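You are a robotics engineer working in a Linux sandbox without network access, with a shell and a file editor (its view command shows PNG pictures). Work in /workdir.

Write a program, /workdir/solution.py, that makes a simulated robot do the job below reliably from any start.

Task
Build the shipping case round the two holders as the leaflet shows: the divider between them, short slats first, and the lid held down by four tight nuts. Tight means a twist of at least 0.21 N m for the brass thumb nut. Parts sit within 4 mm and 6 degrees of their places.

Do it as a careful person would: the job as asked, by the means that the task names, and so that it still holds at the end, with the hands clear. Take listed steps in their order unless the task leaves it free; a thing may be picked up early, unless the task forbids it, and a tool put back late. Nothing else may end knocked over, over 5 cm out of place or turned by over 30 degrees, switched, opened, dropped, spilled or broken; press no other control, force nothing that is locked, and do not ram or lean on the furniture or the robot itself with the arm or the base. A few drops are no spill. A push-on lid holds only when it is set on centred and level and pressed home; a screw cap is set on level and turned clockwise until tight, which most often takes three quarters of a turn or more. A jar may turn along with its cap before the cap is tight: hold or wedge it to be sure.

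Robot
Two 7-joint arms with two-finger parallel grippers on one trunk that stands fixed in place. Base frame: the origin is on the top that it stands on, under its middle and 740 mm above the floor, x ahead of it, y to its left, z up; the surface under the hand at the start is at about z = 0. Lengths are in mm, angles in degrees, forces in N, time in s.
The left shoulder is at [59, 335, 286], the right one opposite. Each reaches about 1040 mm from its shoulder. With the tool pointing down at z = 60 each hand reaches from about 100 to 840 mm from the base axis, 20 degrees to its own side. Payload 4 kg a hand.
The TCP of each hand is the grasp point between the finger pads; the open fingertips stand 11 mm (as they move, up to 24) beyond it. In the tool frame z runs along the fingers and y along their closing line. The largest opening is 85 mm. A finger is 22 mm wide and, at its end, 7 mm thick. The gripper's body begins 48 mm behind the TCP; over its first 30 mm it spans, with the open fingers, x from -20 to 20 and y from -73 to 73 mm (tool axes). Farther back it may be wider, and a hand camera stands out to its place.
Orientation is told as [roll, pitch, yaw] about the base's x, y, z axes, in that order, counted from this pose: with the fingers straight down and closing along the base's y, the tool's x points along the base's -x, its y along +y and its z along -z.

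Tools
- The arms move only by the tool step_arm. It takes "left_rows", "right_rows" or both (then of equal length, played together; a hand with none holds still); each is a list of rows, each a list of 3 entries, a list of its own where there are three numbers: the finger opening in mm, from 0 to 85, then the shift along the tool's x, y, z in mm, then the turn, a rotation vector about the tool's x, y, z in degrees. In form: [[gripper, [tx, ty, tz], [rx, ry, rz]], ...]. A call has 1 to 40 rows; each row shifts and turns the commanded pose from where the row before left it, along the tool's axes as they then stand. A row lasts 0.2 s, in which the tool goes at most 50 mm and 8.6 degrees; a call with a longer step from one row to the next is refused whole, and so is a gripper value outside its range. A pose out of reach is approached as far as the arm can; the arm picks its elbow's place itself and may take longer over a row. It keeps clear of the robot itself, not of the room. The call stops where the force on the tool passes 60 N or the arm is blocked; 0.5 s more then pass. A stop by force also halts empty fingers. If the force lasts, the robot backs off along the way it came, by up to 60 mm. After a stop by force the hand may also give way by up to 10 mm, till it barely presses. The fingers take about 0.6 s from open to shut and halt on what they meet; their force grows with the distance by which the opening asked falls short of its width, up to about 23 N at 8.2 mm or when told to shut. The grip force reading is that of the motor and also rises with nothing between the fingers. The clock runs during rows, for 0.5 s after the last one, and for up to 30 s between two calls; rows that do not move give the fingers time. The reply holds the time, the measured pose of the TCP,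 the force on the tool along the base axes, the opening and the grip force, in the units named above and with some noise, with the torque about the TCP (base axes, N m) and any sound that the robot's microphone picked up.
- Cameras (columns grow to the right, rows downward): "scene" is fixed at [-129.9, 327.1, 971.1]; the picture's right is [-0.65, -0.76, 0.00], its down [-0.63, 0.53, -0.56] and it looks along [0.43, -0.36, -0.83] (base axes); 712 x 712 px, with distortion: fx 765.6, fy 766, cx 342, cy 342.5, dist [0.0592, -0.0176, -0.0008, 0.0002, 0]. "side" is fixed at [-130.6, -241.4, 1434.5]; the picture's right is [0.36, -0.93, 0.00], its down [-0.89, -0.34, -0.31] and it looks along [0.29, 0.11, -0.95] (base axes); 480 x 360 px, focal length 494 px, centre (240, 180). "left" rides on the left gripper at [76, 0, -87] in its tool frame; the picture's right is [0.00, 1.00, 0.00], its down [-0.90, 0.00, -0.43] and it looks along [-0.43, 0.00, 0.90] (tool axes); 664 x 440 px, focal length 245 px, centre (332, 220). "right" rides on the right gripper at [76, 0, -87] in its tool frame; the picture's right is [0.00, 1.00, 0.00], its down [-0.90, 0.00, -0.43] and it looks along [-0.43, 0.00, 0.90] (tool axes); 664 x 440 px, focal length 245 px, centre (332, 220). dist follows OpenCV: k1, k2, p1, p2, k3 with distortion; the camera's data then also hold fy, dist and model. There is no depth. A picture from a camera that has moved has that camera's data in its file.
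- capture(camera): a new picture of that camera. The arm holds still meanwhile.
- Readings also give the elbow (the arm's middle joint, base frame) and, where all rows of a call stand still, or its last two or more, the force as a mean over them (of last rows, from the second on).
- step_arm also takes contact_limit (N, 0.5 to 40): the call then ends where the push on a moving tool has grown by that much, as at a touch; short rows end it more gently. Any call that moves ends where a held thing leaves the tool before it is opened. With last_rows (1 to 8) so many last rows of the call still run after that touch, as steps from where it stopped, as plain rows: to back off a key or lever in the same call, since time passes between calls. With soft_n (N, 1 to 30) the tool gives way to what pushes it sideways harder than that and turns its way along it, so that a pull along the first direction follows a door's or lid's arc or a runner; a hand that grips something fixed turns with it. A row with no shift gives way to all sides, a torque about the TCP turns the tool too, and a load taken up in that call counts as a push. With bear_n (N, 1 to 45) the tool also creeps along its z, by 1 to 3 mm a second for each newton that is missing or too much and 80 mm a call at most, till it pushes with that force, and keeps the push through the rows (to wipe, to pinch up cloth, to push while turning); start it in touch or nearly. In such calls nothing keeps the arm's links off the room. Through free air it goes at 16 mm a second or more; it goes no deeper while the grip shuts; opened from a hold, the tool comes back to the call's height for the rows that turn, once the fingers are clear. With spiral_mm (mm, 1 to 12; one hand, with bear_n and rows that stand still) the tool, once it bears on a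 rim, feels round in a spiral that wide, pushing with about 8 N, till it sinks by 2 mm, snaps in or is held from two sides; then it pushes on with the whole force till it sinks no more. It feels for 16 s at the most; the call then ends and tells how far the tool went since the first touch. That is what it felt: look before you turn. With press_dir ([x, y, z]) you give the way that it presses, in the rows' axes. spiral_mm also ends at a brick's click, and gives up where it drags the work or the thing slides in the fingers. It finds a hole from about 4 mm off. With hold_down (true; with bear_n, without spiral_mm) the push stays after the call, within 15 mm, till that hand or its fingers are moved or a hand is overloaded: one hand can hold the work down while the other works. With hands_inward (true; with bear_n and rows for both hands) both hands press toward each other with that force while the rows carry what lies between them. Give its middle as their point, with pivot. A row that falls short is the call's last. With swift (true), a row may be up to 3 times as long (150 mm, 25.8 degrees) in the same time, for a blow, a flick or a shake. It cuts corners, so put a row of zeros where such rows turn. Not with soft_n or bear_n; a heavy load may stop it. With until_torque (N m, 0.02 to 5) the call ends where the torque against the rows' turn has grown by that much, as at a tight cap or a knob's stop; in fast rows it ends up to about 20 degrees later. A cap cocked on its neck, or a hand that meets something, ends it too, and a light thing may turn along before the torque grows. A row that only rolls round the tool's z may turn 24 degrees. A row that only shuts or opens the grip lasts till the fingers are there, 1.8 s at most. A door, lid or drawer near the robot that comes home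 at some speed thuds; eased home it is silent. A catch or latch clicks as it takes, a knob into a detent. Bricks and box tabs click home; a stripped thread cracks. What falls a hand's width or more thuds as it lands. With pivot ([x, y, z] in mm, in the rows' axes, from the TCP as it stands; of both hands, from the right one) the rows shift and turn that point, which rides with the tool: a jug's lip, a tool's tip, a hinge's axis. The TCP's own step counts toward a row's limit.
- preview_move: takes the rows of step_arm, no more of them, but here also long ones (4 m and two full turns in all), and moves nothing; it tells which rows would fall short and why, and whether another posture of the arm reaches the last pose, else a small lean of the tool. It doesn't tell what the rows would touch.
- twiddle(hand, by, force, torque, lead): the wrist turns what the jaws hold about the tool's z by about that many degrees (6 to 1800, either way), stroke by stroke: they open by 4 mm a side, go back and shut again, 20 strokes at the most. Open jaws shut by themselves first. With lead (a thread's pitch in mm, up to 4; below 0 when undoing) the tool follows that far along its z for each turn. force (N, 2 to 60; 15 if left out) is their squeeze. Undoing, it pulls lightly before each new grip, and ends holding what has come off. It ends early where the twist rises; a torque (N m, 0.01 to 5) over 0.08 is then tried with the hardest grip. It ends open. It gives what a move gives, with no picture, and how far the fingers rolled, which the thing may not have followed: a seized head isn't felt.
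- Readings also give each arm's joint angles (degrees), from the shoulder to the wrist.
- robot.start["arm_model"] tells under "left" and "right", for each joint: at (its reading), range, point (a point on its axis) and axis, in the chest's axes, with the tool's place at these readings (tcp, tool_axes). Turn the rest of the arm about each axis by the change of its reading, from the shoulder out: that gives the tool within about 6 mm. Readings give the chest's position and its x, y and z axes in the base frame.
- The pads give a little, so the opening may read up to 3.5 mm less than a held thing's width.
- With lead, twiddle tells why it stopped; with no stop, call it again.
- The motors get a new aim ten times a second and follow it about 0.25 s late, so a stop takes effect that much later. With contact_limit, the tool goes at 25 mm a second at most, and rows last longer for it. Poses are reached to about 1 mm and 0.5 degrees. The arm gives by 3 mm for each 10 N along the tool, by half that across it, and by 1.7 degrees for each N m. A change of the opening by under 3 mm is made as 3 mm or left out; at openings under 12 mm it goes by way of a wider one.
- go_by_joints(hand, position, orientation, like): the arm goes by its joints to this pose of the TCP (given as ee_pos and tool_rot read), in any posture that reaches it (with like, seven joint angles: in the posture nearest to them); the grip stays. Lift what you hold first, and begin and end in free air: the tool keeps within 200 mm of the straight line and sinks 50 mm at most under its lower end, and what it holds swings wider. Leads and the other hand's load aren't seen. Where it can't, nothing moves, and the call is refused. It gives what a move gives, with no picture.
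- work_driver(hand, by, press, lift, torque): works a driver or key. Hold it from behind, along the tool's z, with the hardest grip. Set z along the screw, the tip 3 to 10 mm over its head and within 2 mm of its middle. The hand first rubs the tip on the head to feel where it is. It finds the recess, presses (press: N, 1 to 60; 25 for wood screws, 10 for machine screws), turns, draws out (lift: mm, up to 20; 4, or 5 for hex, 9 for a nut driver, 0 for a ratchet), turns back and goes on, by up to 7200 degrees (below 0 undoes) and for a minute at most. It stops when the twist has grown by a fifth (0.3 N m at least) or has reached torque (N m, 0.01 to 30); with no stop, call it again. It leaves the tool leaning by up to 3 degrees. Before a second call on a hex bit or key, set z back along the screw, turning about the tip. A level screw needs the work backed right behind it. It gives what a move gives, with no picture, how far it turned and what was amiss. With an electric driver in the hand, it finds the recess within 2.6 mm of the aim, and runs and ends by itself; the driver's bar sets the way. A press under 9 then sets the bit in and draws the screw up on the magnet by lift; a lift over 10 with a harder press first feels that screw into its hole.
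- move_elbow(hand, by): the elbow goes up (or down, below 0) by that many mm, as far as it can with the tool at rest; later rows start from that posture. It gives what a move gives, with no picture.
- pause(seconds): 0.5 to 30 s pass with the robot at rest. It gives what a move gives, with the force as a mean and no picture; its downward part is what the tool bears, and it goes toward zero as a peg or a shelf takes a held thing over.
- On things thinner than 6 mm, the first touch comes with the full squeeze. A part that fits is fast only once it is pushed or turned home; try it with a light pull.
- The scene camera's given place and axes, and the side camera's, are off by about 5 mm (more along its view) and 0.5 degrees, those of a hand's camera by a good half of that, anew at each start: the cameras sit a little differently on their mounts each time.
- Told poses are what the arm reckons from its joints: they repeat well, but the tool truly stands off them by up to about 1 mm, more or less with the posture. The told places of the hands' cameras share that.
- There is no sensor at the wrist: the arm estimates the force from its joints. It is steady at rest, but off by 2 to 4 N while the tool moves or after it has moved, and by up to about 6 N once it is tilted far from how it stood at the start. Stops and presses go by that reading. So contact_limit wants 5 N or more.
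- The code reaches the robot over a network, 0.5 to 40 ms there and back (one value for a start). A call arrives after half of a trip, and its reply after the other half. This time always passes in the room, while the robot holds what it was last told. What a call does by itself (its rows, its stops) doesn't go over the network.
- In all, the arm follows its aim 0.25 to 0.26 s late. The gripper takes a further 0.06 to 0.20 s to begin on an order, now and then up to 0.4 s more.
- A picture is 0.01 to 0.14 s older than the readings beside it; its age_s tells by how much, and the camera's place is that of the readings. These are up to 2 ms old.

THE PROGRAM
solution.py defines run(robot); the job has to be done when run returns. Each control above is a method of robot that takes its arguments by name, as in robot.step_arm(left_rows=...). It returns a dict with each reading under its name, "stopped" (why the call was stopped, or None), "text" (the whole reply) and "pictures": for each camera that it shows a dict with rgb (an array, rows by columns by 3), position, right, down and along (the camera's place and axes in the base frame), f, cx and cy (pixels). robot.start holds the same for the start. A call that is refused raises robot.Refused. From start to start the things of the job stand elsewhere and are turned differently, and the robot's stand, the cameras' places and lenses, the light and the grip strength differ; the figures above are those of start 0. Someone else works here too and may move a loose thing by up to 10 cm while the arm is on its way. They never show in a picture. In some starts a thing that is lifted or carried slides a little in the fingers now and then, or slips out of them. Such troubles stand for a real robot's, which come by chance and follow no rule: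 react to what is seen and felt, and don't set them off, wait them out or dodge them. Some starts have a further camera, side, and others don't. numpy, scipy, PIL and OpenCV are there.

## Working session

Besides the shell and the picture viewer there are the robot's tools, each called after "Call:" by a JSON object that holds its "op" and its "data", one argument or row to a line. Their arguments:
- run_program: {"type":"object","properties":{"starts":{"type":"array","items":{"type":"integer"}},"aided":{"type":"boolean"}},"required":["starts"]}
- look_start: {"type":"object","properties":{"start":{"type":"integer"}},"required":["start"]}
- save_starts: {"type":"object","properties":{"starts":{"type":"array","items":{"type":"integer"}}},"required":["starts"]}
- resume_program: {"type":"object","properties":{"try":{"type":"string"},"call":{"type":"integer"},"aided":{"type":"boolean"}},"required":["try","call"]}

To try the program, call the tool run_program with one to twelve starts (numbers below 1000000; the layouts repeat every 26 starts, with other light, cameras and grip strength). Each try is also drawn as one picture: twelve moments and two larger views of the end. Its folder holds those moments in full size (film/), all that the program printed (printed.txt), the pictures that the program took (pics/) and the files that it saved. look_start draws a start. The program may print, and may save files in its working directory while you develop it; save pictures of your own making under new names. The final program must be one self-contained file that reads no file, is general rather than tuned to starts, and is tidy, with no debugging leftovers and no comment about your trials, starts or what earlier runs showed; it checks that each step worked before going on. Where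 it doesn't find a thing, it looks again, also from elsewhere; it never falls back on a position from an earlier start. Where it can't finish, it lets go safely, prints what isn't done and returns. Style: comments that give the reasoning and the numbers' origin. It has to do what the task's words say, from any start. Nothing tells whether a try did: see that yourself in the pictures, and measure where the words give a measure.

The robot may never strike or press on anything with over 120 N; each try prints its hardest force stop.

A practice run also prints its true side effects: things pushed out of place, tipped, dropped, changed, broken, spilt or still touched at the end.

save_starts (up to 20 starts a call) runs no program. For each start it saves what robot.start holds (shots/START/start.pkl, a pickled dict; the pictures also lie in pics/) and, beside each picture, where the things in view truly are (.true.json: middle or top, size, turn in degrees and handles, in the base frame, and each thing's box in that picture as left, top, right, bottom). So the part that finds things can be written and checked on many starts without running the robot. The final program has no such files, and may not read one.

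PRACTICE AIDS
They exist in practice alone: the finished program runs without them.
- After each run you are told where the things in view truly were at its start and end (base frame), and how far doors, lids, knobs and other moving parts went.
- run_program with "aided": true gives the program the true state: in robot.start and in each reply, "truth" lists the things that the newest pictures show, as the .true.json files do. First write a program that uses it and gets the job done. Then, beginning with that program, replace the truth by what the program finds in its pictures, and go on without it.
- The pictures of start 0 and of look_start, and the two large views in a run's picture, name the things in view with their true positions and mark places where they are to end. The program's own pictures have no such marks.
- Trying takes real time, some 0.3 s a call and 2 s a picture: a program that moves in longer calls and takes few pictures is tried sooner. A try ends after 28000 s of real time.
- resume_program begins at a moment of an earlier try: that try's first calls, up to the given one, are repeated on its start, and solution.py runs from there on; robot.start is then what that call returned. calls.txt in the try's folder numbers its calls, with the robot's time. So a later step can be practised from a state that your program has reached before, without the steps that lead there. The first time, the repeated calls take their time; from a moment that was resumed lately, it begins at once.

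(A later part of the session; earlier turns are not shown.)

Call:
{"op": "run_program", "data": {
  "starts": [148,149,150,151,152,153,154,155,156,157,158,159]
}}

```text
start 148: the program ran to its end; ended at 1565 s after 1186 calls; force stops 0; side effects: none; picture: runs/053_start148/film.png
truly, at the start (base frame, mm): case floor middle [395.0, -105.0, 99.0], turned -91.0 degrees; short slat middle [242.0, -287.0, 14.0], turned 13.0 degrees; short slat middle [245.0, -347.0, 14.0], turned -2.0 degrees; long slat middle [265.0, 73.0, 14.0], turned -7.0 degrees; long slat middle [300.0, 124.0, 14.0], turned 0.0 degrees; short slat middle [252.0, -393.0, 14.0], turned 0.0 degrees; short slat middle [196.0, -431.0, 14.0], turned -3.0 degrees; long slat middle [217.0, 175.0, 14.0], turned 0.0 degrees; long slat middle [250.0, 224.0, 14.0], turned 6.0 degrees; short slat middle [199.0, -480.0, 14.0], turned 4.0 degrees; short slat middle [244.0, -533.0, 14.0], turned 3.0 degrees; long slat middle [300.0, 276.0, 14.0], turned 3.0 degrees; long slat middle [372.0, 361.0, 14.0], turned 2.0 degrees; waxed holder middle [415.0, -328.0, 79.0], turned -114.0 degrees; waxed holder middle [475.0, -451.0, 79.0], turned -89.0 degrees; card divider middle [458.0, 94.0, 76.0], turned -92.0 degrees
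truly, at the end (base frame, mm): case floor middle [390.0, -99.0, 99.0], turned -94.0 degrees; short slat middle [397.0, 5.0, 79.0], turned -4.0 degrees; short slat middle [398.0, 2.0, 25.0], turned -4.0 degrees; long slat middle [330.0, -94.0, 52.0], turned 86.0 degrees; long slat middle [452.0, -104.0, 52.0], turned 86.0 degrees; short slat middle [384.0, -202.0, 25.0], turned -4.0 degrees; short slat middle [383.0, -201.0, 79.0], turned -4.0 degrees; long slat middle [452.0, -103.0, 160.0], turned 86.0 degrees; long slat middle [453.0, -104.0, 106.0], turned 86.0 degrees; short slat middle [383.0, -202.0, 133.0], turned -4.0 degrees; short slat middle [399.0, 5.0, 133.0], turned -4.0 degrees; long slat middle [328.0, -94.0, 106.0], turned 86.0 degrees; long slat middle [329.0, -95.0, 160.0], turned 86.0 degrees; waxed holder middle [389.0, -145.0, 91.0], turned -94.0 degrees; waxed holder middle [392.0, -52.0, 91.0], turned -94.0 degrees; card divider middle [393.0, -99.0, 82.0], turned 176.0 degrees
A nut stands fast at 0.55 N m, 0.1 mm from its seat.
Looking again: the nut isn't to be seen on its rod.
A nut stands fast at 0.46 N m, 0.2 mm from its seat.
A nut stands fast at 0.46 N m, 0.2 mm from its seat.
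A nut stands fast at 0.75 N m, 0.2 mm from its seat.
A nut stands fast at 0.68 N m, 0.0 mm from its seat.
A nut stands fast at 0.60 N m, -0.2 mm from its seat.
A nut stands fast at 0.60 N m, 0.2 mm from its seat.
The case is built and its four nuts are tight.

start 149: the program ran to its end; ended at 1609 s after 1186 calls; force stops 0; side effects: none; picture: runs/053_start149/film.png
truly, at the start (base frame, mm): case floor middle [405.0, 90.0, 99.0], turned -90.0 degrees; short slat middle [231.0, -100.0, 14.0], turned 6.0 degrees; short slat middle [252.0, -144.0, 14.0], turned 0.0 degrees; long slat middle [284.0, 281.0, 14.0], turned -4.0 degrees; long slat middle [300.0, 324.0, 14.0], turned 0.0 degrees; short slat middle [190.0, -184.0, 14.0], turned -3.0 degrees; short slat middle [254.0, -239.0, 14.0], turned 11.0 degrees; long slat middle [276.0, 372.0, 14.0], turned 7.0 degrees; long slat middle [300.0, 422.0, 14.0], turned 0.0 degrees; short slat middle [249.0, -294.0, 14.0], turned -2.0 degrees; short slat middle [270.0, -347.0, 14.0], turned 0.0 degrees; long slat middle [280.0, 468.0, 14.0], turned 2.0 degrees; long slat middle [315.0, 534.0, 14.0], turned 6.0 degrees; waxed holder middle [407.0, -137.0, 79.0], turned -113.0 degrees; waxed holder middle [436.0, -274.0, 79.0], turned -97.0 degrees; card divider middle [473.0, 377.0, 76.0], turned -87.0 degrees
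truly, at the end (base frame, mm): case floor middle [404.0, 93.0, 99.0], turned -91.0 degrees; short slat middle [406.0, 197.0, 133.0], turned 179.0 degrees; short slat middle [403.0, -9.0, 79.0], turned -1.0 degrees; long slat middle [465.0, 92.0, 52.0], turned 89.0 degrees; long slat middle [342.0, 95.0, 52.0], turned 89.0 degrees; short slat middle [402.0, -11.0, 133.0], turned 179.0 degrees; short slat middle [402.0, -11.0, 25.0], turned -2.0 degrees; long slat middle [466.0, 93.0, 106.0], turned 89.0 degrees; long slat middle [341.0, 95.0, 106.0], turned 89.0 degrees; short slat middle [407.0, 196.0, 25.0], turned 179.0 degrees; short slat middle [407.0, 195.0, 79.0], turned 179.0 degrees; long slat middle [343.0, 95.0, 160.0], turned 89.0 degrees; long slat middle [466.0, 92.0, 160.0], turned -91.0 degrees; waxed holder middle [404.0, 140.0, 91.0], turned -91.0 degrees; waxed holder middle [403.0, 46.0, 91.0], turned -91.0 degrees; card divider middle [404.0, 93.0, 82.0], turned -1.0 degrees
A nut stands fast at 0.68 N m, 0.2 mm from its seat.
A nut stands fast at 0.67 N m, -0.2 mm from its seat.
Looking again: the nut slipped out of the fingers.
A nut stands fast at 0.55 N m, -0.7 mm from its seat.
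A nut stands fast at 0.62 N m, -0.6 mm from its seat.
A nut stands fast at 0.73 N m, -0.1 mm from its seat.
A nut stands fast at 0.81 N m, -0.1 mm from its seat.
A nut stands fast at 0.70 N m, -0.3 mm from its seat.
The case is built and its four nuts are tight.

start 150: the program ran to its end; ended at 1589 s after 1153 calls; force stops 0; side effects: none; picture: runs/053_start150/film.png
truly, at the start (base frame, mm): case floor middle [399.0, -90.0, 99.0], turned -92.0 degrees; short slat middle [210.0, -307.0, 14.0], turned 1.0 degrees; short slat middle [252.0, -344.0, 14.0], turned 0.0 degrees; long slat middle [317.0, 67.0, 14.0], turned 5.0 degrees; long slat middle [239.0, 127.0, 14.0], turned -4.0 degrees; short slat middle [358.0, -400.0, 14.0], turned -2.0 degrees; short slat middle [190.0, -448.0, 14.0], turned 1.0 degrees; long slat middle [297.0, 177.0, 14.0], turned -4.0 degrees; long slat middle [252.0, 222.0, 14.0], turned 1.0 degrees; short slat middle [265.0, -497.0, 14.0], turned -2.0 degrees; short slat middle [210.0, -550.0, 14.0], turned 11.0 degrees; long slat middle [309.0, 282.0, 14.0], turned -2.0 degrees; long slat middle [261.0, 350.0, 14.0], turned 2.0 degrees; waxed holder middle [434.0, -330.0, 79.0], turned -87.0 degrees; waxed holder middle [505.0, -455.0, 79.0], turned -94.0 degrees; card divider middle [459.0, 164.0, 76.0], turned -94.0 degrees
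truly, at the end (base frame, mm): case floor middle [398.0, -90.0, 99.0], turned -92.0 degrees; short slat middle [403.0, 14.0, 79.0], turned 177.0 degrees; short slat middle [395.0, -193.0, 25.0], turned -2.0 degrees; long slat middle [336.0, -88.0, 160.0], turned -92.0 degrees; long slat middle [460.0, -92.0, 52.0], turned 87.0 degrees; short slat middle [402.0, 13.0, 25.0], turned -2.0 degrees; short slat middle [394.0, -192.0, 79.0], turned -2.0 degrees; long slat middle [461.0, -92.0, 160.0], turned 88.0 degrees; long slat middle [336.0, -87.0, 106.0], turned 88.0 degrees; short slat middle [394.0, -192.0, 133.0], turned -2.0 degrees; short slat middle [403.0, 13.0, 133.0], turned -2.0 degrees; long slat middle [337.0, -88.0, 52.0], turned 88.0 degrees; long slat middle [460.0, -93.0, 106.0], turned 88.0 degrees; waxed holder middle [401.0, -44.0, 91.0], turned -92.0 degrees; waxed holder middle [395.0, -137.0, 91.0], turned -92.0 degrees; card divider middle [400.0, -90.0, 82.0], turned -2.0 degrees
Looking again: the holder isn't where it was.
A nut stands fast at 0.46 N m, 0.2 mm from its seat.
A nut stands fast at 0.44 N m, 0.1 mm from its seat.
A nut stands fast at 0.34 N m, 0.1 mm from its seat.
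A nut stands fast at 0.62 N m, -0.2 mm from its seat.
A nut stands fast at 0.40 N m, 0.2 mm from its seat.
A nut stands fast at 0.43 N m, 0.3 mm from its seat.
A nut stands fast at 0.40 N m, -0.3 mm from its seat.
The case is built and its four nuts are tight.

start 151: the program ran to its end; ended at 1467 s after 1087 calls; force stops 0; side effects: none; picture: runs/053_start151/film.png
truly, at the start (base frame, mm): case floor middle [405.0, -10.0, 99.0], turned -90.0 degrees; short slat middle [212.0, -193.0, 14.0], turned -2.0 degrees; short slat middle [202.0, -255.0, 14.0], turned -1.0 degrees; long slat middle [297.0, 168.0, 14.0], turned 4.0 degrees; long slat middle [304.0, 215.0, 14.0], turned 3.0 degrees; short slat middle [244.0, -308.0, 14.0], turned 0.0 degrees; short slat middle [252.0, -342.0, 14.0], turned 0.0 degrees; long slat middle [312.0, 271.0, 14.0], turned -7.0 degrees; long slat middle [311.0, 320.0, 14.0], turned 0.0 degrees; short slat middle [240.0, -393.0, 14.0], turned -7.0 degrees; short slat middle [259.0, -489.0, 14.0], turned -4.0 degrees; long slat middle [301.0, 375.0, 14.0], turned 2.0 degrees; long slat middle [260.0, 452.0, 14.0], turned 13.0 degrees; waxed holder middle [406.0, -212.0, 79.0], turned -81.0 degrees; waxed holder middle [455.0, -333.0, 79.0], turned -78.0 degrees; card divider middle [479.0, 275.0, 76.0], turned -78.0 degrees
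truly, at the end (base frame, mm): case floor middle [405.0, -9.0, 99.0], turned -92.0 degrees; short slat middle [408.0, 94.0, 25.0], turned 178.0 degrees; short slat middle [410.0, 95.0, 79.0], turned 178.0 degrees; long slat middle [343.0, -7.0, 160.0], turned 88.0 degrees; long slat middle [467.0, -11.0, 106.0], turned 88.0 degrees; short slat middle [410.0, 95.0, 133.0], turned 178.0 degrees; short slat middle [402.0, -113.0, 133.0], turned -2.0 degrees; long slat middle [468.0, -10.0, 52.0], turned 88.0 degrees; long slat middle [344.0, -6.0, 52.0], turned 88.0 degrees; short slat middle [402.0, -112.0, 25.0], turned -2.0 degrees; short slat middle [402.0, -112.0, 79.0], turned -3.0 degrees; long slat middle [342.0, -6.0, 106.0], turned 88.0 degrees; long slat middle [468.0, -12.0, 160.0], turned 88.0 degrees; waxed holder middle [406.0, 37.0, 91.0], turned -91.0 degrees; waxed holder middle [404.0, -56.0, 91.0], turned -92.0 degrees; card divider middle [406.0, -9.0, 82.0], turned -2.0 degrees
A nut stands fast at 0.61 N m, -0.7 mm from its seat.
A nut stands fast at 0.63 N m, -0.3 mm from its seat.
A nut stands fast at 0.68 N m, -0.4 mm from its seat.
A nut stands fast at 0.73 N m, 0.1 mm from its seat.
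A nut stands fast at 0.71 N m, -0.4 mm from its seat.
A nut stands fast at 0.71 N m, -0.5 mm from its seat.
A nut stands fast at 0.63 N m, -0.1 mm from its seat.
The case is built and its four nuts are tight.

start 152: the program ran to its end; ended at 1577 s after 1200 calls; force stops 0; side effects: none; picture: runs/053_start152/film.png
truly, at the start (base frame, mm): case floor middle [405.0, 40.0, 99.0], turned -90.0 degrees; short slat middle [255.0, -156.0, 14.0], turned -3.0 degrees; short slat middle [238.0, -208.0, 14.0], turned 0.0 degrees; long slat middle [270.0, 225.0, 14.0], turned 7.0 degrees; long slat middle [283.0, 280.0, 14.0], turned 2.0 degrees; short slat middle [246.0, -249.0, 14.0], turned -2.0 degrees; short slat middle [271.0, -299.0, 14.0], turned -4.0 degrees; long slat middle [312.0, 336.0, 14.0], turned 0.0 degrees; long slat middle [300.0, 372.0, 14.0], turned 0.0 degrees; short slat middle [231.0, -344.0, 14.0], turned -2.0 degrees; short slat middle [225.0, -424.0, 14.0], turned 21.0 degrees; long slat middle [299.0, 418.0, 14.0], turned -1.0 degrees; long slat middle [268.0, 510.0, 14.0], turned -8.0 degrees; waxed holder middle [421.0, -173.0, 79.0], turned -74.0 degrees; waxed holder middle [422.0, -317.0, 79.0], turned -88.0 degrees; card divider middle [481.0, 317.0, 76.0], turned -108.0 degrees
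truly, at the end (base frame, mm): case floor middle [404.0, 43.0, 99.0], turned -91.0 degrees; short slat middle [405.0, 145.0, 25.0], turned 179.0 degrees; short slat middle [404.0, -60.0, 79.0], turned -1.0 degrees; long slat middle [467.0, 43.0, 52.0], turned 89.0 degrees; long slat middle [343.0, 45.0, 52.0], turned 89.0 degrees; short slat middle [407.0, 146.0, 133.0], turned 178.0 degrees; short slat middle [404.0, -60.0, 25.0], turned -1.0 degrees; long slat middle [343.0, 45.0, 106.0], turned 89.0 degrees; long slat middle [465.0, 43.0, 160.0], turned 89.0 degrees; short slat middle [407.0, 147.0, 79.0], turned 179.0 degrees; short slat middle [403.0, -61.0, 133.0], turned 179.0 degrees; long slat middle [467.0, 42.0, 106.0], turned 89.0 degrees; long slat middle [343.0, 44.0, 160.0], turned -91.0 degrees; waxed holder middle [404.0, 90.0, 91.0], turned -90.0 degrees; waxed holder middle [402.0, -4.0, 91.0], turned -90.0 degrees; card divider middle [403.0, 43.0, 82.0], turned 179.0 degrees
Looking again: the short slat isn't where it was.
A nut stands fast at 0.50 N m, 0.2 mm from its seat.
A nut stands fast at 0.71 N m, 0.7 mm from its seat.
A nut stands fast at 0.48 N m, -0.5 mm from its seat.
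A nut stands fast at 0.49 N m, -0.1 mm from its seat.
A nut stands fast at 0.70 N m, 0.4 mm from its seat.
A nut stands fast at 0.59 N m, 0.2 mm from its seat.
A nut stands fast at 0.72 N m, 0.0 mm from its seat.
The case is built and its four nuts are tight.

start 153: the program ran to its end; ended at 1532 s after 1139 calls; force stops 0; side effects: none; picture: runs/053_start153/film.png
truly, at the start (base frame, mm): case floor middle [405.0, 90.0, 99.0], turned -90.0 degrees; short slat middle [231.0, -90.0, 14.0], turned 4.0 degrees; short slat middle [211.0, -149.0, 14.0], turned 1.0 degrees; long slat middle [258.0, 280.0, 14.0], turned 2.0 degrees; long slat middle [282.0, 336.0, 14.0], turned -2.0 degrees; short slat middle [298.0, -186.0, 14.0], turned -2.0 degrees; short slat middle [295.0, -238.0, 14.0], turned 7.0 degrees; long slat middle [300.0, 373.0, 14.0], turned 0.0 degrees; long slat middle [291.0, 419.0, 14.0], turned 6.0 degrees; short slat middle [214.0, -300.0, 14.0], turned 2.0 degrees; short slat middle [313.0, -397.0, 14.0], turned 2.0 degrees; long slat middle [282.0, 475.0, 14.0], turned 5.0 degrees; long slat middle [317.0, 560.0, 14.0], turned -10.0 degrees; waxed holder middle [421.0, -97.0, 79.0], turned -100.0 degrees; waxed holder middle [528.0, -229.0, 79.0], turned -93.0 degrees; card divider middle [454.0, 342.0, 76.0], turned -90.0 degrees
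truly, at the end (base frame, mm): case floor middle [404.0, 92.0, 99.0], turned -91.0 degrees; short slat middle [405.0, 195.0, 25.0], turned 179.0 degrees; short slat middle [406.0, 194.0, 133.0], turned 179.0 degrees; long slat middle [467.0, 92.0, 52.0], turned 89.0 degrees; long slat middle [343.0, 94.0, 106.0], turned 89.0 degrees; short slat middle [402.0, -11.0, 133.0], turned -2.0 degrees; short slat middle [402.0, -10.0, 25.0], turned -1.0 degrees; long slat middle [466.0, 91.0, 160.0], turned 89.0 degrees; long slat middle [466.0, 92.0, 106.0], turned 88.0 degrees; short slat middle [406.0, 194.0, 79.0], turned 179.0 degrees; short slat middle [403.0, -10.0, 79.0], turned -1.0 degrees; long slat middle [341.0, 95.0, 160.0], turned 89.0 degrees; long slat middle [341.0, 94.0, 52.0], turned -91.0 degrees; waxed holder middle [403.0, 46.0, 91.0], turned -91.0 degrees; waxed holder middle [404.0, 138.0, 91.0], turned -91.0 degrees; card divider middle [404.0, 92.0, 82.0], turned -1.0 degrees
Looking again: the short slat isn't where it was.
A nut stands fast at 0.64 N m, -0.4 mm from its seat.
A nut stands fast at 0.62 N m, -0.3 mm from its seat.
A nut stands fast at 0.56 N m, -0.3 mm from its seat.
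A nut stands fast at 0.69 N m, 0.1 mm from its seat.
A nut stands fast at 0.56 N m, -0.4 mm from its seat.
A nut stands fast at 0.60 N m, -0.4 mm from its seat.
A nut stands fast at 0.63 N m, 0.0 mm from its seat.
The case is built and its four nuts are tight.

start 154: the program ran to its end; ended at 951 s after 612 calls; force stops 0; side effects: none; picture: runs/053_start154/film.png
truly, at the start (base frame, mm): case floor middle [399.0, -78.0, 99.0], turned -88.0 degrees; short slat middle [210.0, -279.0, 14.0], turned 2.0 degrees; short slat middle [246.0, -338.0, 14.0], turned -16.0 degrees; long slat middle [276.0, 83.0, 14.0], turned -2.0 degrees; long slat middle [227.0, 130.0, 14.0], turned -3.0 degrees; short slat middle [187.0, -400.0, 14.0], turned -4.0 degrees; short slat middle [212.0, -446.0, 14.0], turned -5.0 degrees; long slat middle [305.0, 185.0, 14.0], turned -1.0 degrees; long slat middle [313.0, 225.0, 14.0], turned 2.0 degrees; short slat middle [252.0, -491.0, 14.0], turned 0.0 degrees; short slat middle [298.0, -602.0, 14.0], turned 23.0 degrees; long slat middle [277.0, 281.0, 14.0], turned 2.0 degrees; long slat middle [319.0, 362.0, 14.0], turned -2.0 degrees; waxed holder middle [404.0, -298.0, 79.0], turned -93.0 degrees; waxed holder middle [444.0, -445.0, 79.0], turned 173.0 degrees; card divider middle [461.0, 113.0, 76.0], turned -88.0 degrees
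truly, at the end (base frame, mm): case floor middle [399.0, -78.0, 99.0], turned -88.0 degrees; short slat middle [396.0, 26.0, 180.0], turned -179.0 degrees; short slat middle [401.0, -181.0, 26.0], turned 2.0 degrees; long slat middle [276.0, 83.0, 14.0], turned -2.0 degrees; long slat middle [337.0, -79.0, 165.0], turned 92.0 degrees; short slat middle [188.0, -399.0, 14.0], turned -3.0 degrees; short slat middle [211.0, -453.0, 9.0], turned -7.0 degrees; long slat middle [305.0, 185.0, 14.0], turned -1.0 degrees; long slat middle [313.0, 225.0, 14.0], turned 2.0 degrees; short slat middle [252.0, -491.0, 14.0], turned 0.0 degrees; short slat middle [396.0, 25.0, 26.0], turned 2.0 degrees; long slat middle [460.0, -76.0, 53.0], turned 92.0 degrees; long slat middle [319.0, 362.0, 14.0], turned -2.0 degrees; waxed holder middle [398.0, -32.0, 91.0], turned -89.0 degrees; waxed holder middle [401.0, -124.0, 91.0], turned -88.0 degrees; card divider middle [393.0, -79.0, 82.0], turned 2.0 degrees
Looking again: the case isn't where it was.
Looking again: the case isn't where it was.
Looking again: the case isn't where it was.
Looking again: the case isn't where it was.
Looking again: the case isn't where it was.
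Looking again: the short slat slipped out of the fingers.
Looking again: the case isn't where it was.
Not done: short slat, long slat, long slat, short slat, short slat, long slat, long slat, lid, nut, tightening of a nut, nut, tightening of a nut, nut, tightening of a nut, nut, tightening of a nut.

start 155: the program ran to its end; ended at 1466 s after 1049 calls; force stops 0; side effects: none; picture: runs/053_start155/film.png
truly, at the start (base frame, mm): case floor middle [401.0, -115.0, 99.0], turned -91.0 degrees; short slat middle [205.0, -270.0, 14.0], turned -2.0 degrees; short slat middle [245.0, -325.0, 14.0], turned 7.0 degrees; long slat middle [328.0, 72.0, 14.0], turned 0.0 degrees; long slat middle [302.0, 115.0, 14.0], turned 4.0 degrees; short slat middle [234.0, -398.0, 14.0], turned 5.0 degrees; short slat middle [287.0, -451.0, 14.0], turned 3.0 degrees; long slat middle [219.0, 178.0, 14.0], turned 5.0 degrees; long slat middle [291.0, 228.0, 14.0], turned 1.0 degrees; short slat middle [258.0, -498.0, 14.0], turned 6.0 degrees; short slat middle [232.0, -562.0, 14.0], turned -11.0 degrees; long slat middle [300.0, 269.0, 14.0], turned -3.0 degrees; long slat middle [265.0, 351.0, 14.0], turned 161.0 degrees; waxed holder middle [407.0, -343.0, 79.0], turned -124.0 degrees; waxed holder middle [544.0, -480.0, 79.0], turned -97.0 degrees; card divider middle [469.0, 163.0, 76.0], turned -83.0 degrees
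truly, at the end (base frame, mm): case floor middle [402.0, -116.0, 99.0], turned -93.0 degrees; short slat middle [396.0, -220.0, 79.0], turned -3.0 degrees; short slat middle [406.0, -12.0, 25.0], turned -3.0 degrees; long slat middle [465.0, -119.0, 106.0], turned -93.0 degrees; long slat middle [340.0, -112.0, 52.0], turned 87.0 degrees; short slat middle [397.0, -218.0, 25.0], turned -3.0 degrees; short slat middle [407.0, -14.0, 133.0], turned -3.0 degrees; long slat middle [463.0, -119.0, 52.0], turned 87.0 degrees; long slat middle [341.0, -112.0, 106.0], turned 87.0 degrees; short slat middle [397.0, -220.0, 133.0], turned -3.0 degrees; short slat middle [407.0, -13.0, 79.0], turned -2.0 degrees; long slat middle [463.0, -119.0, 160.0], turned 87.0 degrees; long slat middle [340.0, -112.0, 160.0], turned -93.0 degrees; waxed holder middle [405.0, -69.0, 91.0], turned -93.0 degrees; waxed holder middle [399.0, -163.0, 91.0], turned -92.0 degrees; card divider middle [401.0, -116.0, 82.0], turned -3.0 degrees
A nut stands fast at 0.67 N m, -0.1 mm from its seat.
A nut stands fast at 0.75 N m, 0.1 mm from its seat.
A nut stands fast at 0.87 N m, -0.4 mm from its seat.
A nut stands fast at 0.67 N m, -0.4 mm from its seat.
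A nut stands fast at 0.58 N m, -0.1 mm from its seat.
A nut stands fast at 0.71 N m, -0.5 mm from its seat.
A nut stands fast at 0.92 N m, -0.4 mm from its seat.
The case is built and its four nuts are tight.

start 156: the program ran to its end; ended at 1478 s after 966 calls; force stops 0; side effects: none; picture: runs/053_start156/film.png
truly, at the start (base frame, mm): case floor middle [405.0, -110.0, 99.0], turned -90.0 degrees; short slat middle [205.0, -292.0, 14.0], turned -1.0 degrees; short slat middle [253.0, -347.0, 14.0], turned -5.0 degrees; long slat middle [268.0, 67.0, 14.0], turned 3.0 degrees; long slat middle [286.0, 114.0, 14.0], turned 4.0 degrees; short slat middle [203.0, -402.0, 14.0], turned 2.0 degrees; short slat middle [236.0, -457.0, 14.0], turned 0.0 degrees; long slat middle [287.0, 173.0, 14.0], turned 3.0 degrees; long slat middle [267.0, 223.0, 14.0], turned -5.0 degrees; short slat middle [251.0, -497.0, 14.0], turned -3.0 degrees; short slat middle [219.0, -556.0, 14.0], turned 4.0 degrees; long slat middle [286.0, 276.0, 14.0], turned 3.0 degrees; long slat middle [319.0, 362.0, 14.0], turned 21.0 degrees; waxed holder middle [407.0, -343.0, 79.0], turned -84.0 degrees; waxed holder middle [484.0, -476.0, 79.0], turned -85.0 degrees; card divider middle [467.0, 181.0, 76.0], turned -104.0 degrees
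truly, at the end (base frame, mm): case floor middle [419.0, -142.0, 99.0], turned -90.0 degrees; short slat middle [420.0, -245.0, 26.0], turned 1.0 degrees; short slat middle [420.0, -39.0, 26.0], turned 0.0 degrees; long slat middle [268.0, 67.0, 14.0], turned 3.0 degrees; long slat middle [285.0, 114.0, 14.0], turned 4.0 degrees; short slat middle [419.0, -40.0, 80.0], turned -180.0 degrees; short slat middle [419.0, -38.0, 184.0], turned 0.0 degrees; long slat middle [357.0, -141.0, 165.0], turned 90.0 degrees; long slat middle [480.0, -141.0, 107.0], turned 90.0 degrees; short slat middle [420.0, -244.0, 190.0], turned -180.0 degrees; short slat middle [420.0, -244.0, 80.0], turned 0.0 degrees; long slat middle [357.0, -142.0, 53.0], turned 91.0 degrees; long slat middle [480.0, -143.0, 53.0], turned 90.0 degrees; waxed holder middle [420.0, -96.0, 91.0], turned -90.0 degrees; waxed holder middle [419.0, -190.0, 91.0], turned -90.0 degrees; card divider middle [417.0, -142.0, 82.0], turned -180.0 degrees
Looking again: the short slat slipped out of the fingers.
Looking again: the short slat isn't to be seen in its place.
Looking again: the case isn't where it was.
Looking again: the case isn't where it was.
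Looking again: the case wasn't found.
Looking again: the short slat slipped out of the fingers.
Looking again: the case isn't where it was.
Looking again: the case isn't where it was.
Looking again: the case wasn't found.
Looking again: the case wasn't found.
Looking again: the case wasn't found.
Looking again: the case wasn't found.
Looking again: the case wasn't found.
Looking again: the case wasn't found.
Not done: long slat, long slat, lid, nut, tightening of a nut, nut, tightening of a nut, nut, tightening of a nut, nut, tightening of a nut.

start 157: the program ran to its end; ended at 1658 s after 1150 calls; force stops 0; side effects: none; picture: runs/053_start157/film.png
truly, at the start (base frame, mm): case floor middle [398.0, 6.0, 99.0], turned -87.0 degrees; short slat middle [204.0, -176.0, 14.0], turned -19.0 degrees; short slat middle [248.0, -253.0, 14.0], turned 1.0 degrees; long slat middle [225.0, 176.0, 14.0], turned -2.0 degrees; long slat middle [275.0, 230.0, 14.0], turned -3.0 degrees; short slat middle [238.0, -294.0, 14.0], turned 4.0 degrees; short slat middle [218.0, -345.0, 14.0], turned -1.0 degrees; long slat middle [306.0, 272.0, 14.0], turned -1.0 degrees; long slat middle [272.0, 323.0, 14.0], turned 0.0 degrees; short slat middle [213.0, -386.0, 14.0], turned 0.0 degrees; short slat middle [197.0, -449.0, 14.0], turned -13.0 degrees; long slat middle [282.0, 372.0, 14.0], turned 0.0 degrees; long slat middle [204.0, 421.0, 14.0], turned 5.0 degrees; waxed holder middle [407.0, -243.0, 79.0], turned -76.0 degrees; waxed holder middle [532.0, -362.0, 79.0], turned -93.0 degrees; card divider middle [468.0, 262.0, 76.0], turned -87.0 degrees
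truly, at the end (base frame, mm): case floor middle [398.0, 9.0, 99.0], turned -88.0 degrees; short slat middle [395.0, 112.0, 25.0], turned -178.0 degrees; short slat middle [402.0, -95.0, 25.0], turned 2.0 degrees; long slat middle [460.0, 10.0, 52.0], turned 92.0 degrees; long slat middle [461.0, 10.0, 106.0], turned 92.0 degrees; short slat middle [395.0, 111.0, 79.0], turned -178.0 degrees; short slat middle [394.0, 112.0, 133.0], turned -178.0 degrees; long slat middle [336.0, 8.0, 106.0], turned 92.0 degrees; long slat middle [337.0, 8.0, 52.0], turned 92.0 degrees; short slat middle [401.0, -94.0, 133.0], turned -178.0 degrees; short slat middle [401.0, -94.0, 79.0], turned 1.0 degrees; long slat middle [461.0, 11.0, 160.0], turned 92.0 degrees; long slat middle [336.0, 7.0, 160.0], turned 92.0 degrees; waxed holder middle [400.0, -37.0, 91.0], turned -88.0 degrees; waxed holder middle [397.0, 55.0, 91.0], turned -88.0 degrees; card divider middle [398.0, 9.0, 82.0], turned 2.0 degrees
A nut stands fast at 0.55 N m, 0.5 mm from its seat.
A nut stands fast at 0.67 N m, 0.0 mm from its seat.
A nut stands fast at 0.58 N m, -0.6 mm from its seat.
Looking again: the nut slipped out of the fingers.
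A nut stands fast at 0.56 N m, -0.4 mm from its seat.
A nut stands fast at 0.47 N m, 0.3 mm from its seat.
A nut stands fast at 0.55 N m, 0.6 mm from its seat.
A nut stands fast at 0.56 N m, -0.4 mm from its seat.
The case is built and its four nuts are tight.

start 158: the program ran to its end; ended at 1746 s after 1283 calls; force stops 0; side effects: none; picture: runs/053_start158/film.png
truly, at the start (base frame, mm): case floor middle [405.0, 90.0, 99.0], turned -90.0 degrees; short slat middle [210.0, -51.0, 14.0], turned -7.0 degrees; short slat middle [238.0, -124.0, 14.0], turned 22.0 degrees; long slat middle [264.0, 288.0, 14.0], turned 1.0 degrees; long slat middle [299.0, 331.0, 14.0], turned -3.0 degrees; short slat middle [252.0, -193.0, 14.0], turned 0.0 degrees; short slat middle [182.0, -244.0, 14.0], turned -2.0 degrees; long slat middle [305.0, 375.0, 14.0], turned 0.0 degrees; long slat middle [287.0, 416.0, 14.0], turned -1.0 degrees; short slat middle [241.0, -295.0, 14.0], turned -2.0 degrees; short slat middle [264.0, -373.0, 14.0], turned -17.0 degrees; long slat middle [300.0, 476.0, 14.0], turned 5.0 degrees; long slat middle [258.0, 551.0, 14.0], turned -3.0 degrees; waxed holder middle [430.0, -144.0, 79.0], turned -94.0 degrees; waxed holder middle [442.0, -270.0, 79.0], turned -99.0 degrees; card divider middle [456.0, 351.0, 76.0], turned -90.0 degrees
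truly, at the end (base frame, mm): case floor middle [405.0, 93.0, 99.0], turned -91.0 degrees; short slat middle [406.0, 195.0, 25.0], turned 179.0 degrees; short slat middle [403.0, -11.0, 79.0], turned -1.0 degrees; long slat middle [467.0, 92.0, 52.0], turned 89.0 degrees; long slat middle [343.0, 95.0, 52.0], turned 89.0 degrees; short slat middle [404.0, -10.0, 25.0], turned -1.0 degrees; short slat middle [404.0, -10.0, 133.0], turned 179.0 degrees; long slat middle [468.0, 93.0, 106.0], turned 89.0 degrees; long slat middle [342.0, 95.0, 106.0], turned 89.0 degrees; short slat middle [408.0, 196.0, 133.0], turned 179.0 degrees; short slat middle [408.0, 195.0, 79.0], turned 179.0 degrees; long slat middle [344.0, 95.0, 160.0], turned 89.0 degrees; long slat middle [468.0, 91.0, 160.0], turned -91.0 degrees; waxed holder middle [407.0, 140.0, 91.0], turned -90.0 degrees; waxed holder middle [405.0, 47.0, 91.0], turned -91.0 degrees; card divider middle [405.0, 93.0, 82.0], turned -1.0 degrees
Looking again: the long slat isn't where it was.
Looking again: the lid slipped out of the fingers.
A nut stands fast at 0.52 N m, -0.2 mm from its seat.
A nut stands fast at 0.54 N m, -0.1 mm from its seat.
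A nut stands fast at 0.56 N m, 0.1 mm from its seat.
A nut stands fast at 0.54 N m, -0.4 mm from its seat.
A nut stands fast at 0.55 N m, -0.4 mm from its seat.
A nut stands fast at 0.57 N m, -0.5 mm from its seat.
A nut stands fast at 0.67 N m, -1.0 mm from its seat.
The case is built and its four nuts are tight.

start 159: the program ran to its end; ended at 1589 s after 1211 calls; force stops 0; side effects: none; picture: runs/053_start159/film.png
truly, at the start (base frame, mm): case floor middle [400.0, -25.0, 99.0], turned -88.0 degrees; short slat middle [282.0, -198.0, 14.0], turned 0.0 degrees; short slat middle [265.0, -248.0, 14.0], turned 2.0 degrees; long slat middle [305.0, 166.0, 14.0], turned 9.0 degrees; long slat middle [312.0, 221.0, 14.0], turned 1.0 degrees; short slat middle [262.0, -300.0, 14.0], turned 4.0 degrees; short slat middle [265.0, -355.0, 14.0], turned 1.0 degrees; long slat middle [270.0, 258.0, 14.0], turned -1.0 degrees; long slat middle [248.0, 331.0, 14.0], turned -2.0 degrees; short slat middle [254.0, -401.0, 14.0], turned 0.0 degrees; short slat middle [192.0, -463.0, 14.0], turned 20.0 degrees; long slat middle [300.0, 371.0, 14.0], turned 0.0 degrees; long slat middle [226.0, 422.0, 14.0], turned -2.0 degrees; waxed holder middle [427.0, -237.0, 79.0], turned -92.0 degrees; waxed holder middle [440.0, -357.0, 79.0], turned -65.0 degrees; card divider middle [471.0, 265.0, 76.0], turned -75.0 degrees
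truly, at the end (base frame, mm): case floor middle [401.0, -23.0, 99.0], turned -89.0 degrees; short slat middle [401.0, -126.0, 25.0], turned 1.0 degrees; short slat middle [400.0, 81.0, 25.0], turned -179.0 degrees; long slat middle [464.0, -22.0, 52.0], turned 90.0 degrees; long slat middle [463.0, -23.0, 106.0], turned 91.0 degrees; short slat middle [400.0, 80.0, 79.0], turned -180.0 degrees; short slat middle [403.0, -127.0, 79.0], turned 1.0 degrees; long slat middle [338.0, -25.0, 52.0], turned 91.0 degrees; long slat middle [463.0, -22.0, 160.0], turned 90.0 degrees; short slat middle [401.0, 81.0, 133.0], turned -179.0 degrees; short slat middle [401.0, -125.0, 133.0], turned -180.0 degrees; long slat middle [340.0, -22.0, 106.0], turned 91.0 degrees; long slat middle [340.0, -22.0, 160.0], turned 91.0 degrees; waxed holder middle [401.0, 23.0, 91.0], turned -89.0 degrees; waxed holder middle [401.0, -69.0, 91.0], turned -89.0 degrees; card divider middle [401.0, -23.0, 82.0], turned 1.0 degrees
A nut stands fast at 0.65 N m, -1.2 mm from its seat.
A nut stands fast at 0.62 N m, -1.0 mm from its seat.
A nut stands fast at 0.89 N m, -0.2 mm from its seat.
A nut stands fast at 0.81 N m, 0.4 mm from its seat.
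A nut stands fast at 0.96 N m, -1.0 mm from its seat.
A nut stands fast at 0.81 N m, -0.8 mm from its seat.
A nut stands fast at 0.76 N m, -0.1 mm from its seat.
The case is built and its four nuts are tight.
```

```bash
cd /workdir && cp -r runs/053_start154 runs/053_start156 runs/053_start148 keep/ && ls keep/053_start154/pics | grep png | head -60 | tr '\n' ' '; df -h /workdir | tail -1; sed -n 36,110p keep/053_start154/calls.txt | tr '\n' ';'
```

```text
000_left.png 000_right.png 000_scene.png 000_side.png 005_right.png 008_right.png 012_right.png 015_right.png 019_right.png 023_right.png 028_left.png 032_left.png 036_left.png 039_left.png 043_left.png 047_left.png 051_left.png 054_left.png 058_left.png 062_left.png 066_left.png 069_left.png 073_left.png 079_left.png 083_left.png 088_right.png 092_right.png 095_right.png 100_right.png 103_right.png 106_right.png 110_right.png 116_right.png 121_right.png 124_right.png 128_right.png 131_right.png 136_right.png 139_right.png 142_right.png 146_right.png 152_right.png 157_right.png 160_right.png 164_right.png 167_right.png 171_right.png 175_right.png 178_right.png 183_right.png 187_right.png 191_right.png 194_right.png 197_right.png 201_right.png 205_right.png 208_right.png 213_right.png 217_right.png 222_left.png /dev/vda        252G  6.0G   76G   8% /
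36 59.1 s step_arm;37 60.1 s pause;38 60.1 s capture;39 70.8 s step_arm;40 71.8 s pause;41 71.8 s capture;42 72.5 s step_arm;43 73.5 s pause;44 73.5 s capture;45 76.0 s step_arm;46 77.0 s pause;47 77.0 s capture;48 78.2 s step_arm;49 80.0 s step_arm;50 81.0 s pause;51 81.0 s capture;52 84.0 s step_arm;53 85.0 s pause;54 85.0 s capture;55 86.1 s step_arm;56 87.1 s pause;57 87.1 s capture;58 94.7 s step_arm;59 95.7 s pause;60 95.7 s capture;61 96.9 s step_arm;62 97.6 s step_arm;63 100.1 s step_arm;64 101.1 s pause;65 101.1 s capture;66 102.5 s step_arm;67 103.8 s step_arm;68 104.8 s pause;69 104.8 s capture;70 109.8 s step_arm;71 112.7 s step_arm;72 113.7 s pause;73 113.7 s capture;74 114.8 s step_arm;75 115.8 s pause;76 115.8 s capture;77 118.3 s step_arm;78 119.4 s pause;79 119.4 s capture;80 120.5 s step_arm;81 122.4 s step_arm;82 123.4 s pause;83 123.4 s capture;84 125.1 s step_arm;85 126.1 s pause;86 126.1 s capture;87 127.7 s step_arm;88 128.7 s pause;89 128.7 s capture;90 136.2 s step_arm;91 137.2 s pause;92 137.2 s capture;93 138.4 s step_arm;94 139.1 s step_arm;95 139.8 s step_arm;96 142.0 s step_arm;97 143.0 s pause;98 143.0 s capture;99 143.9 s step_arm;100 145.0 s step_arm;101 146.0 s pause;102 146.0 s capture;103 150.0 s step_arm;104 151.0 s pause;105 151.0 s capture;106 152.1 s step_arm;107 153.1 s pause;108 153.1 s capture;109 155.7 s step_arm;110 156.7 s pause;
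```

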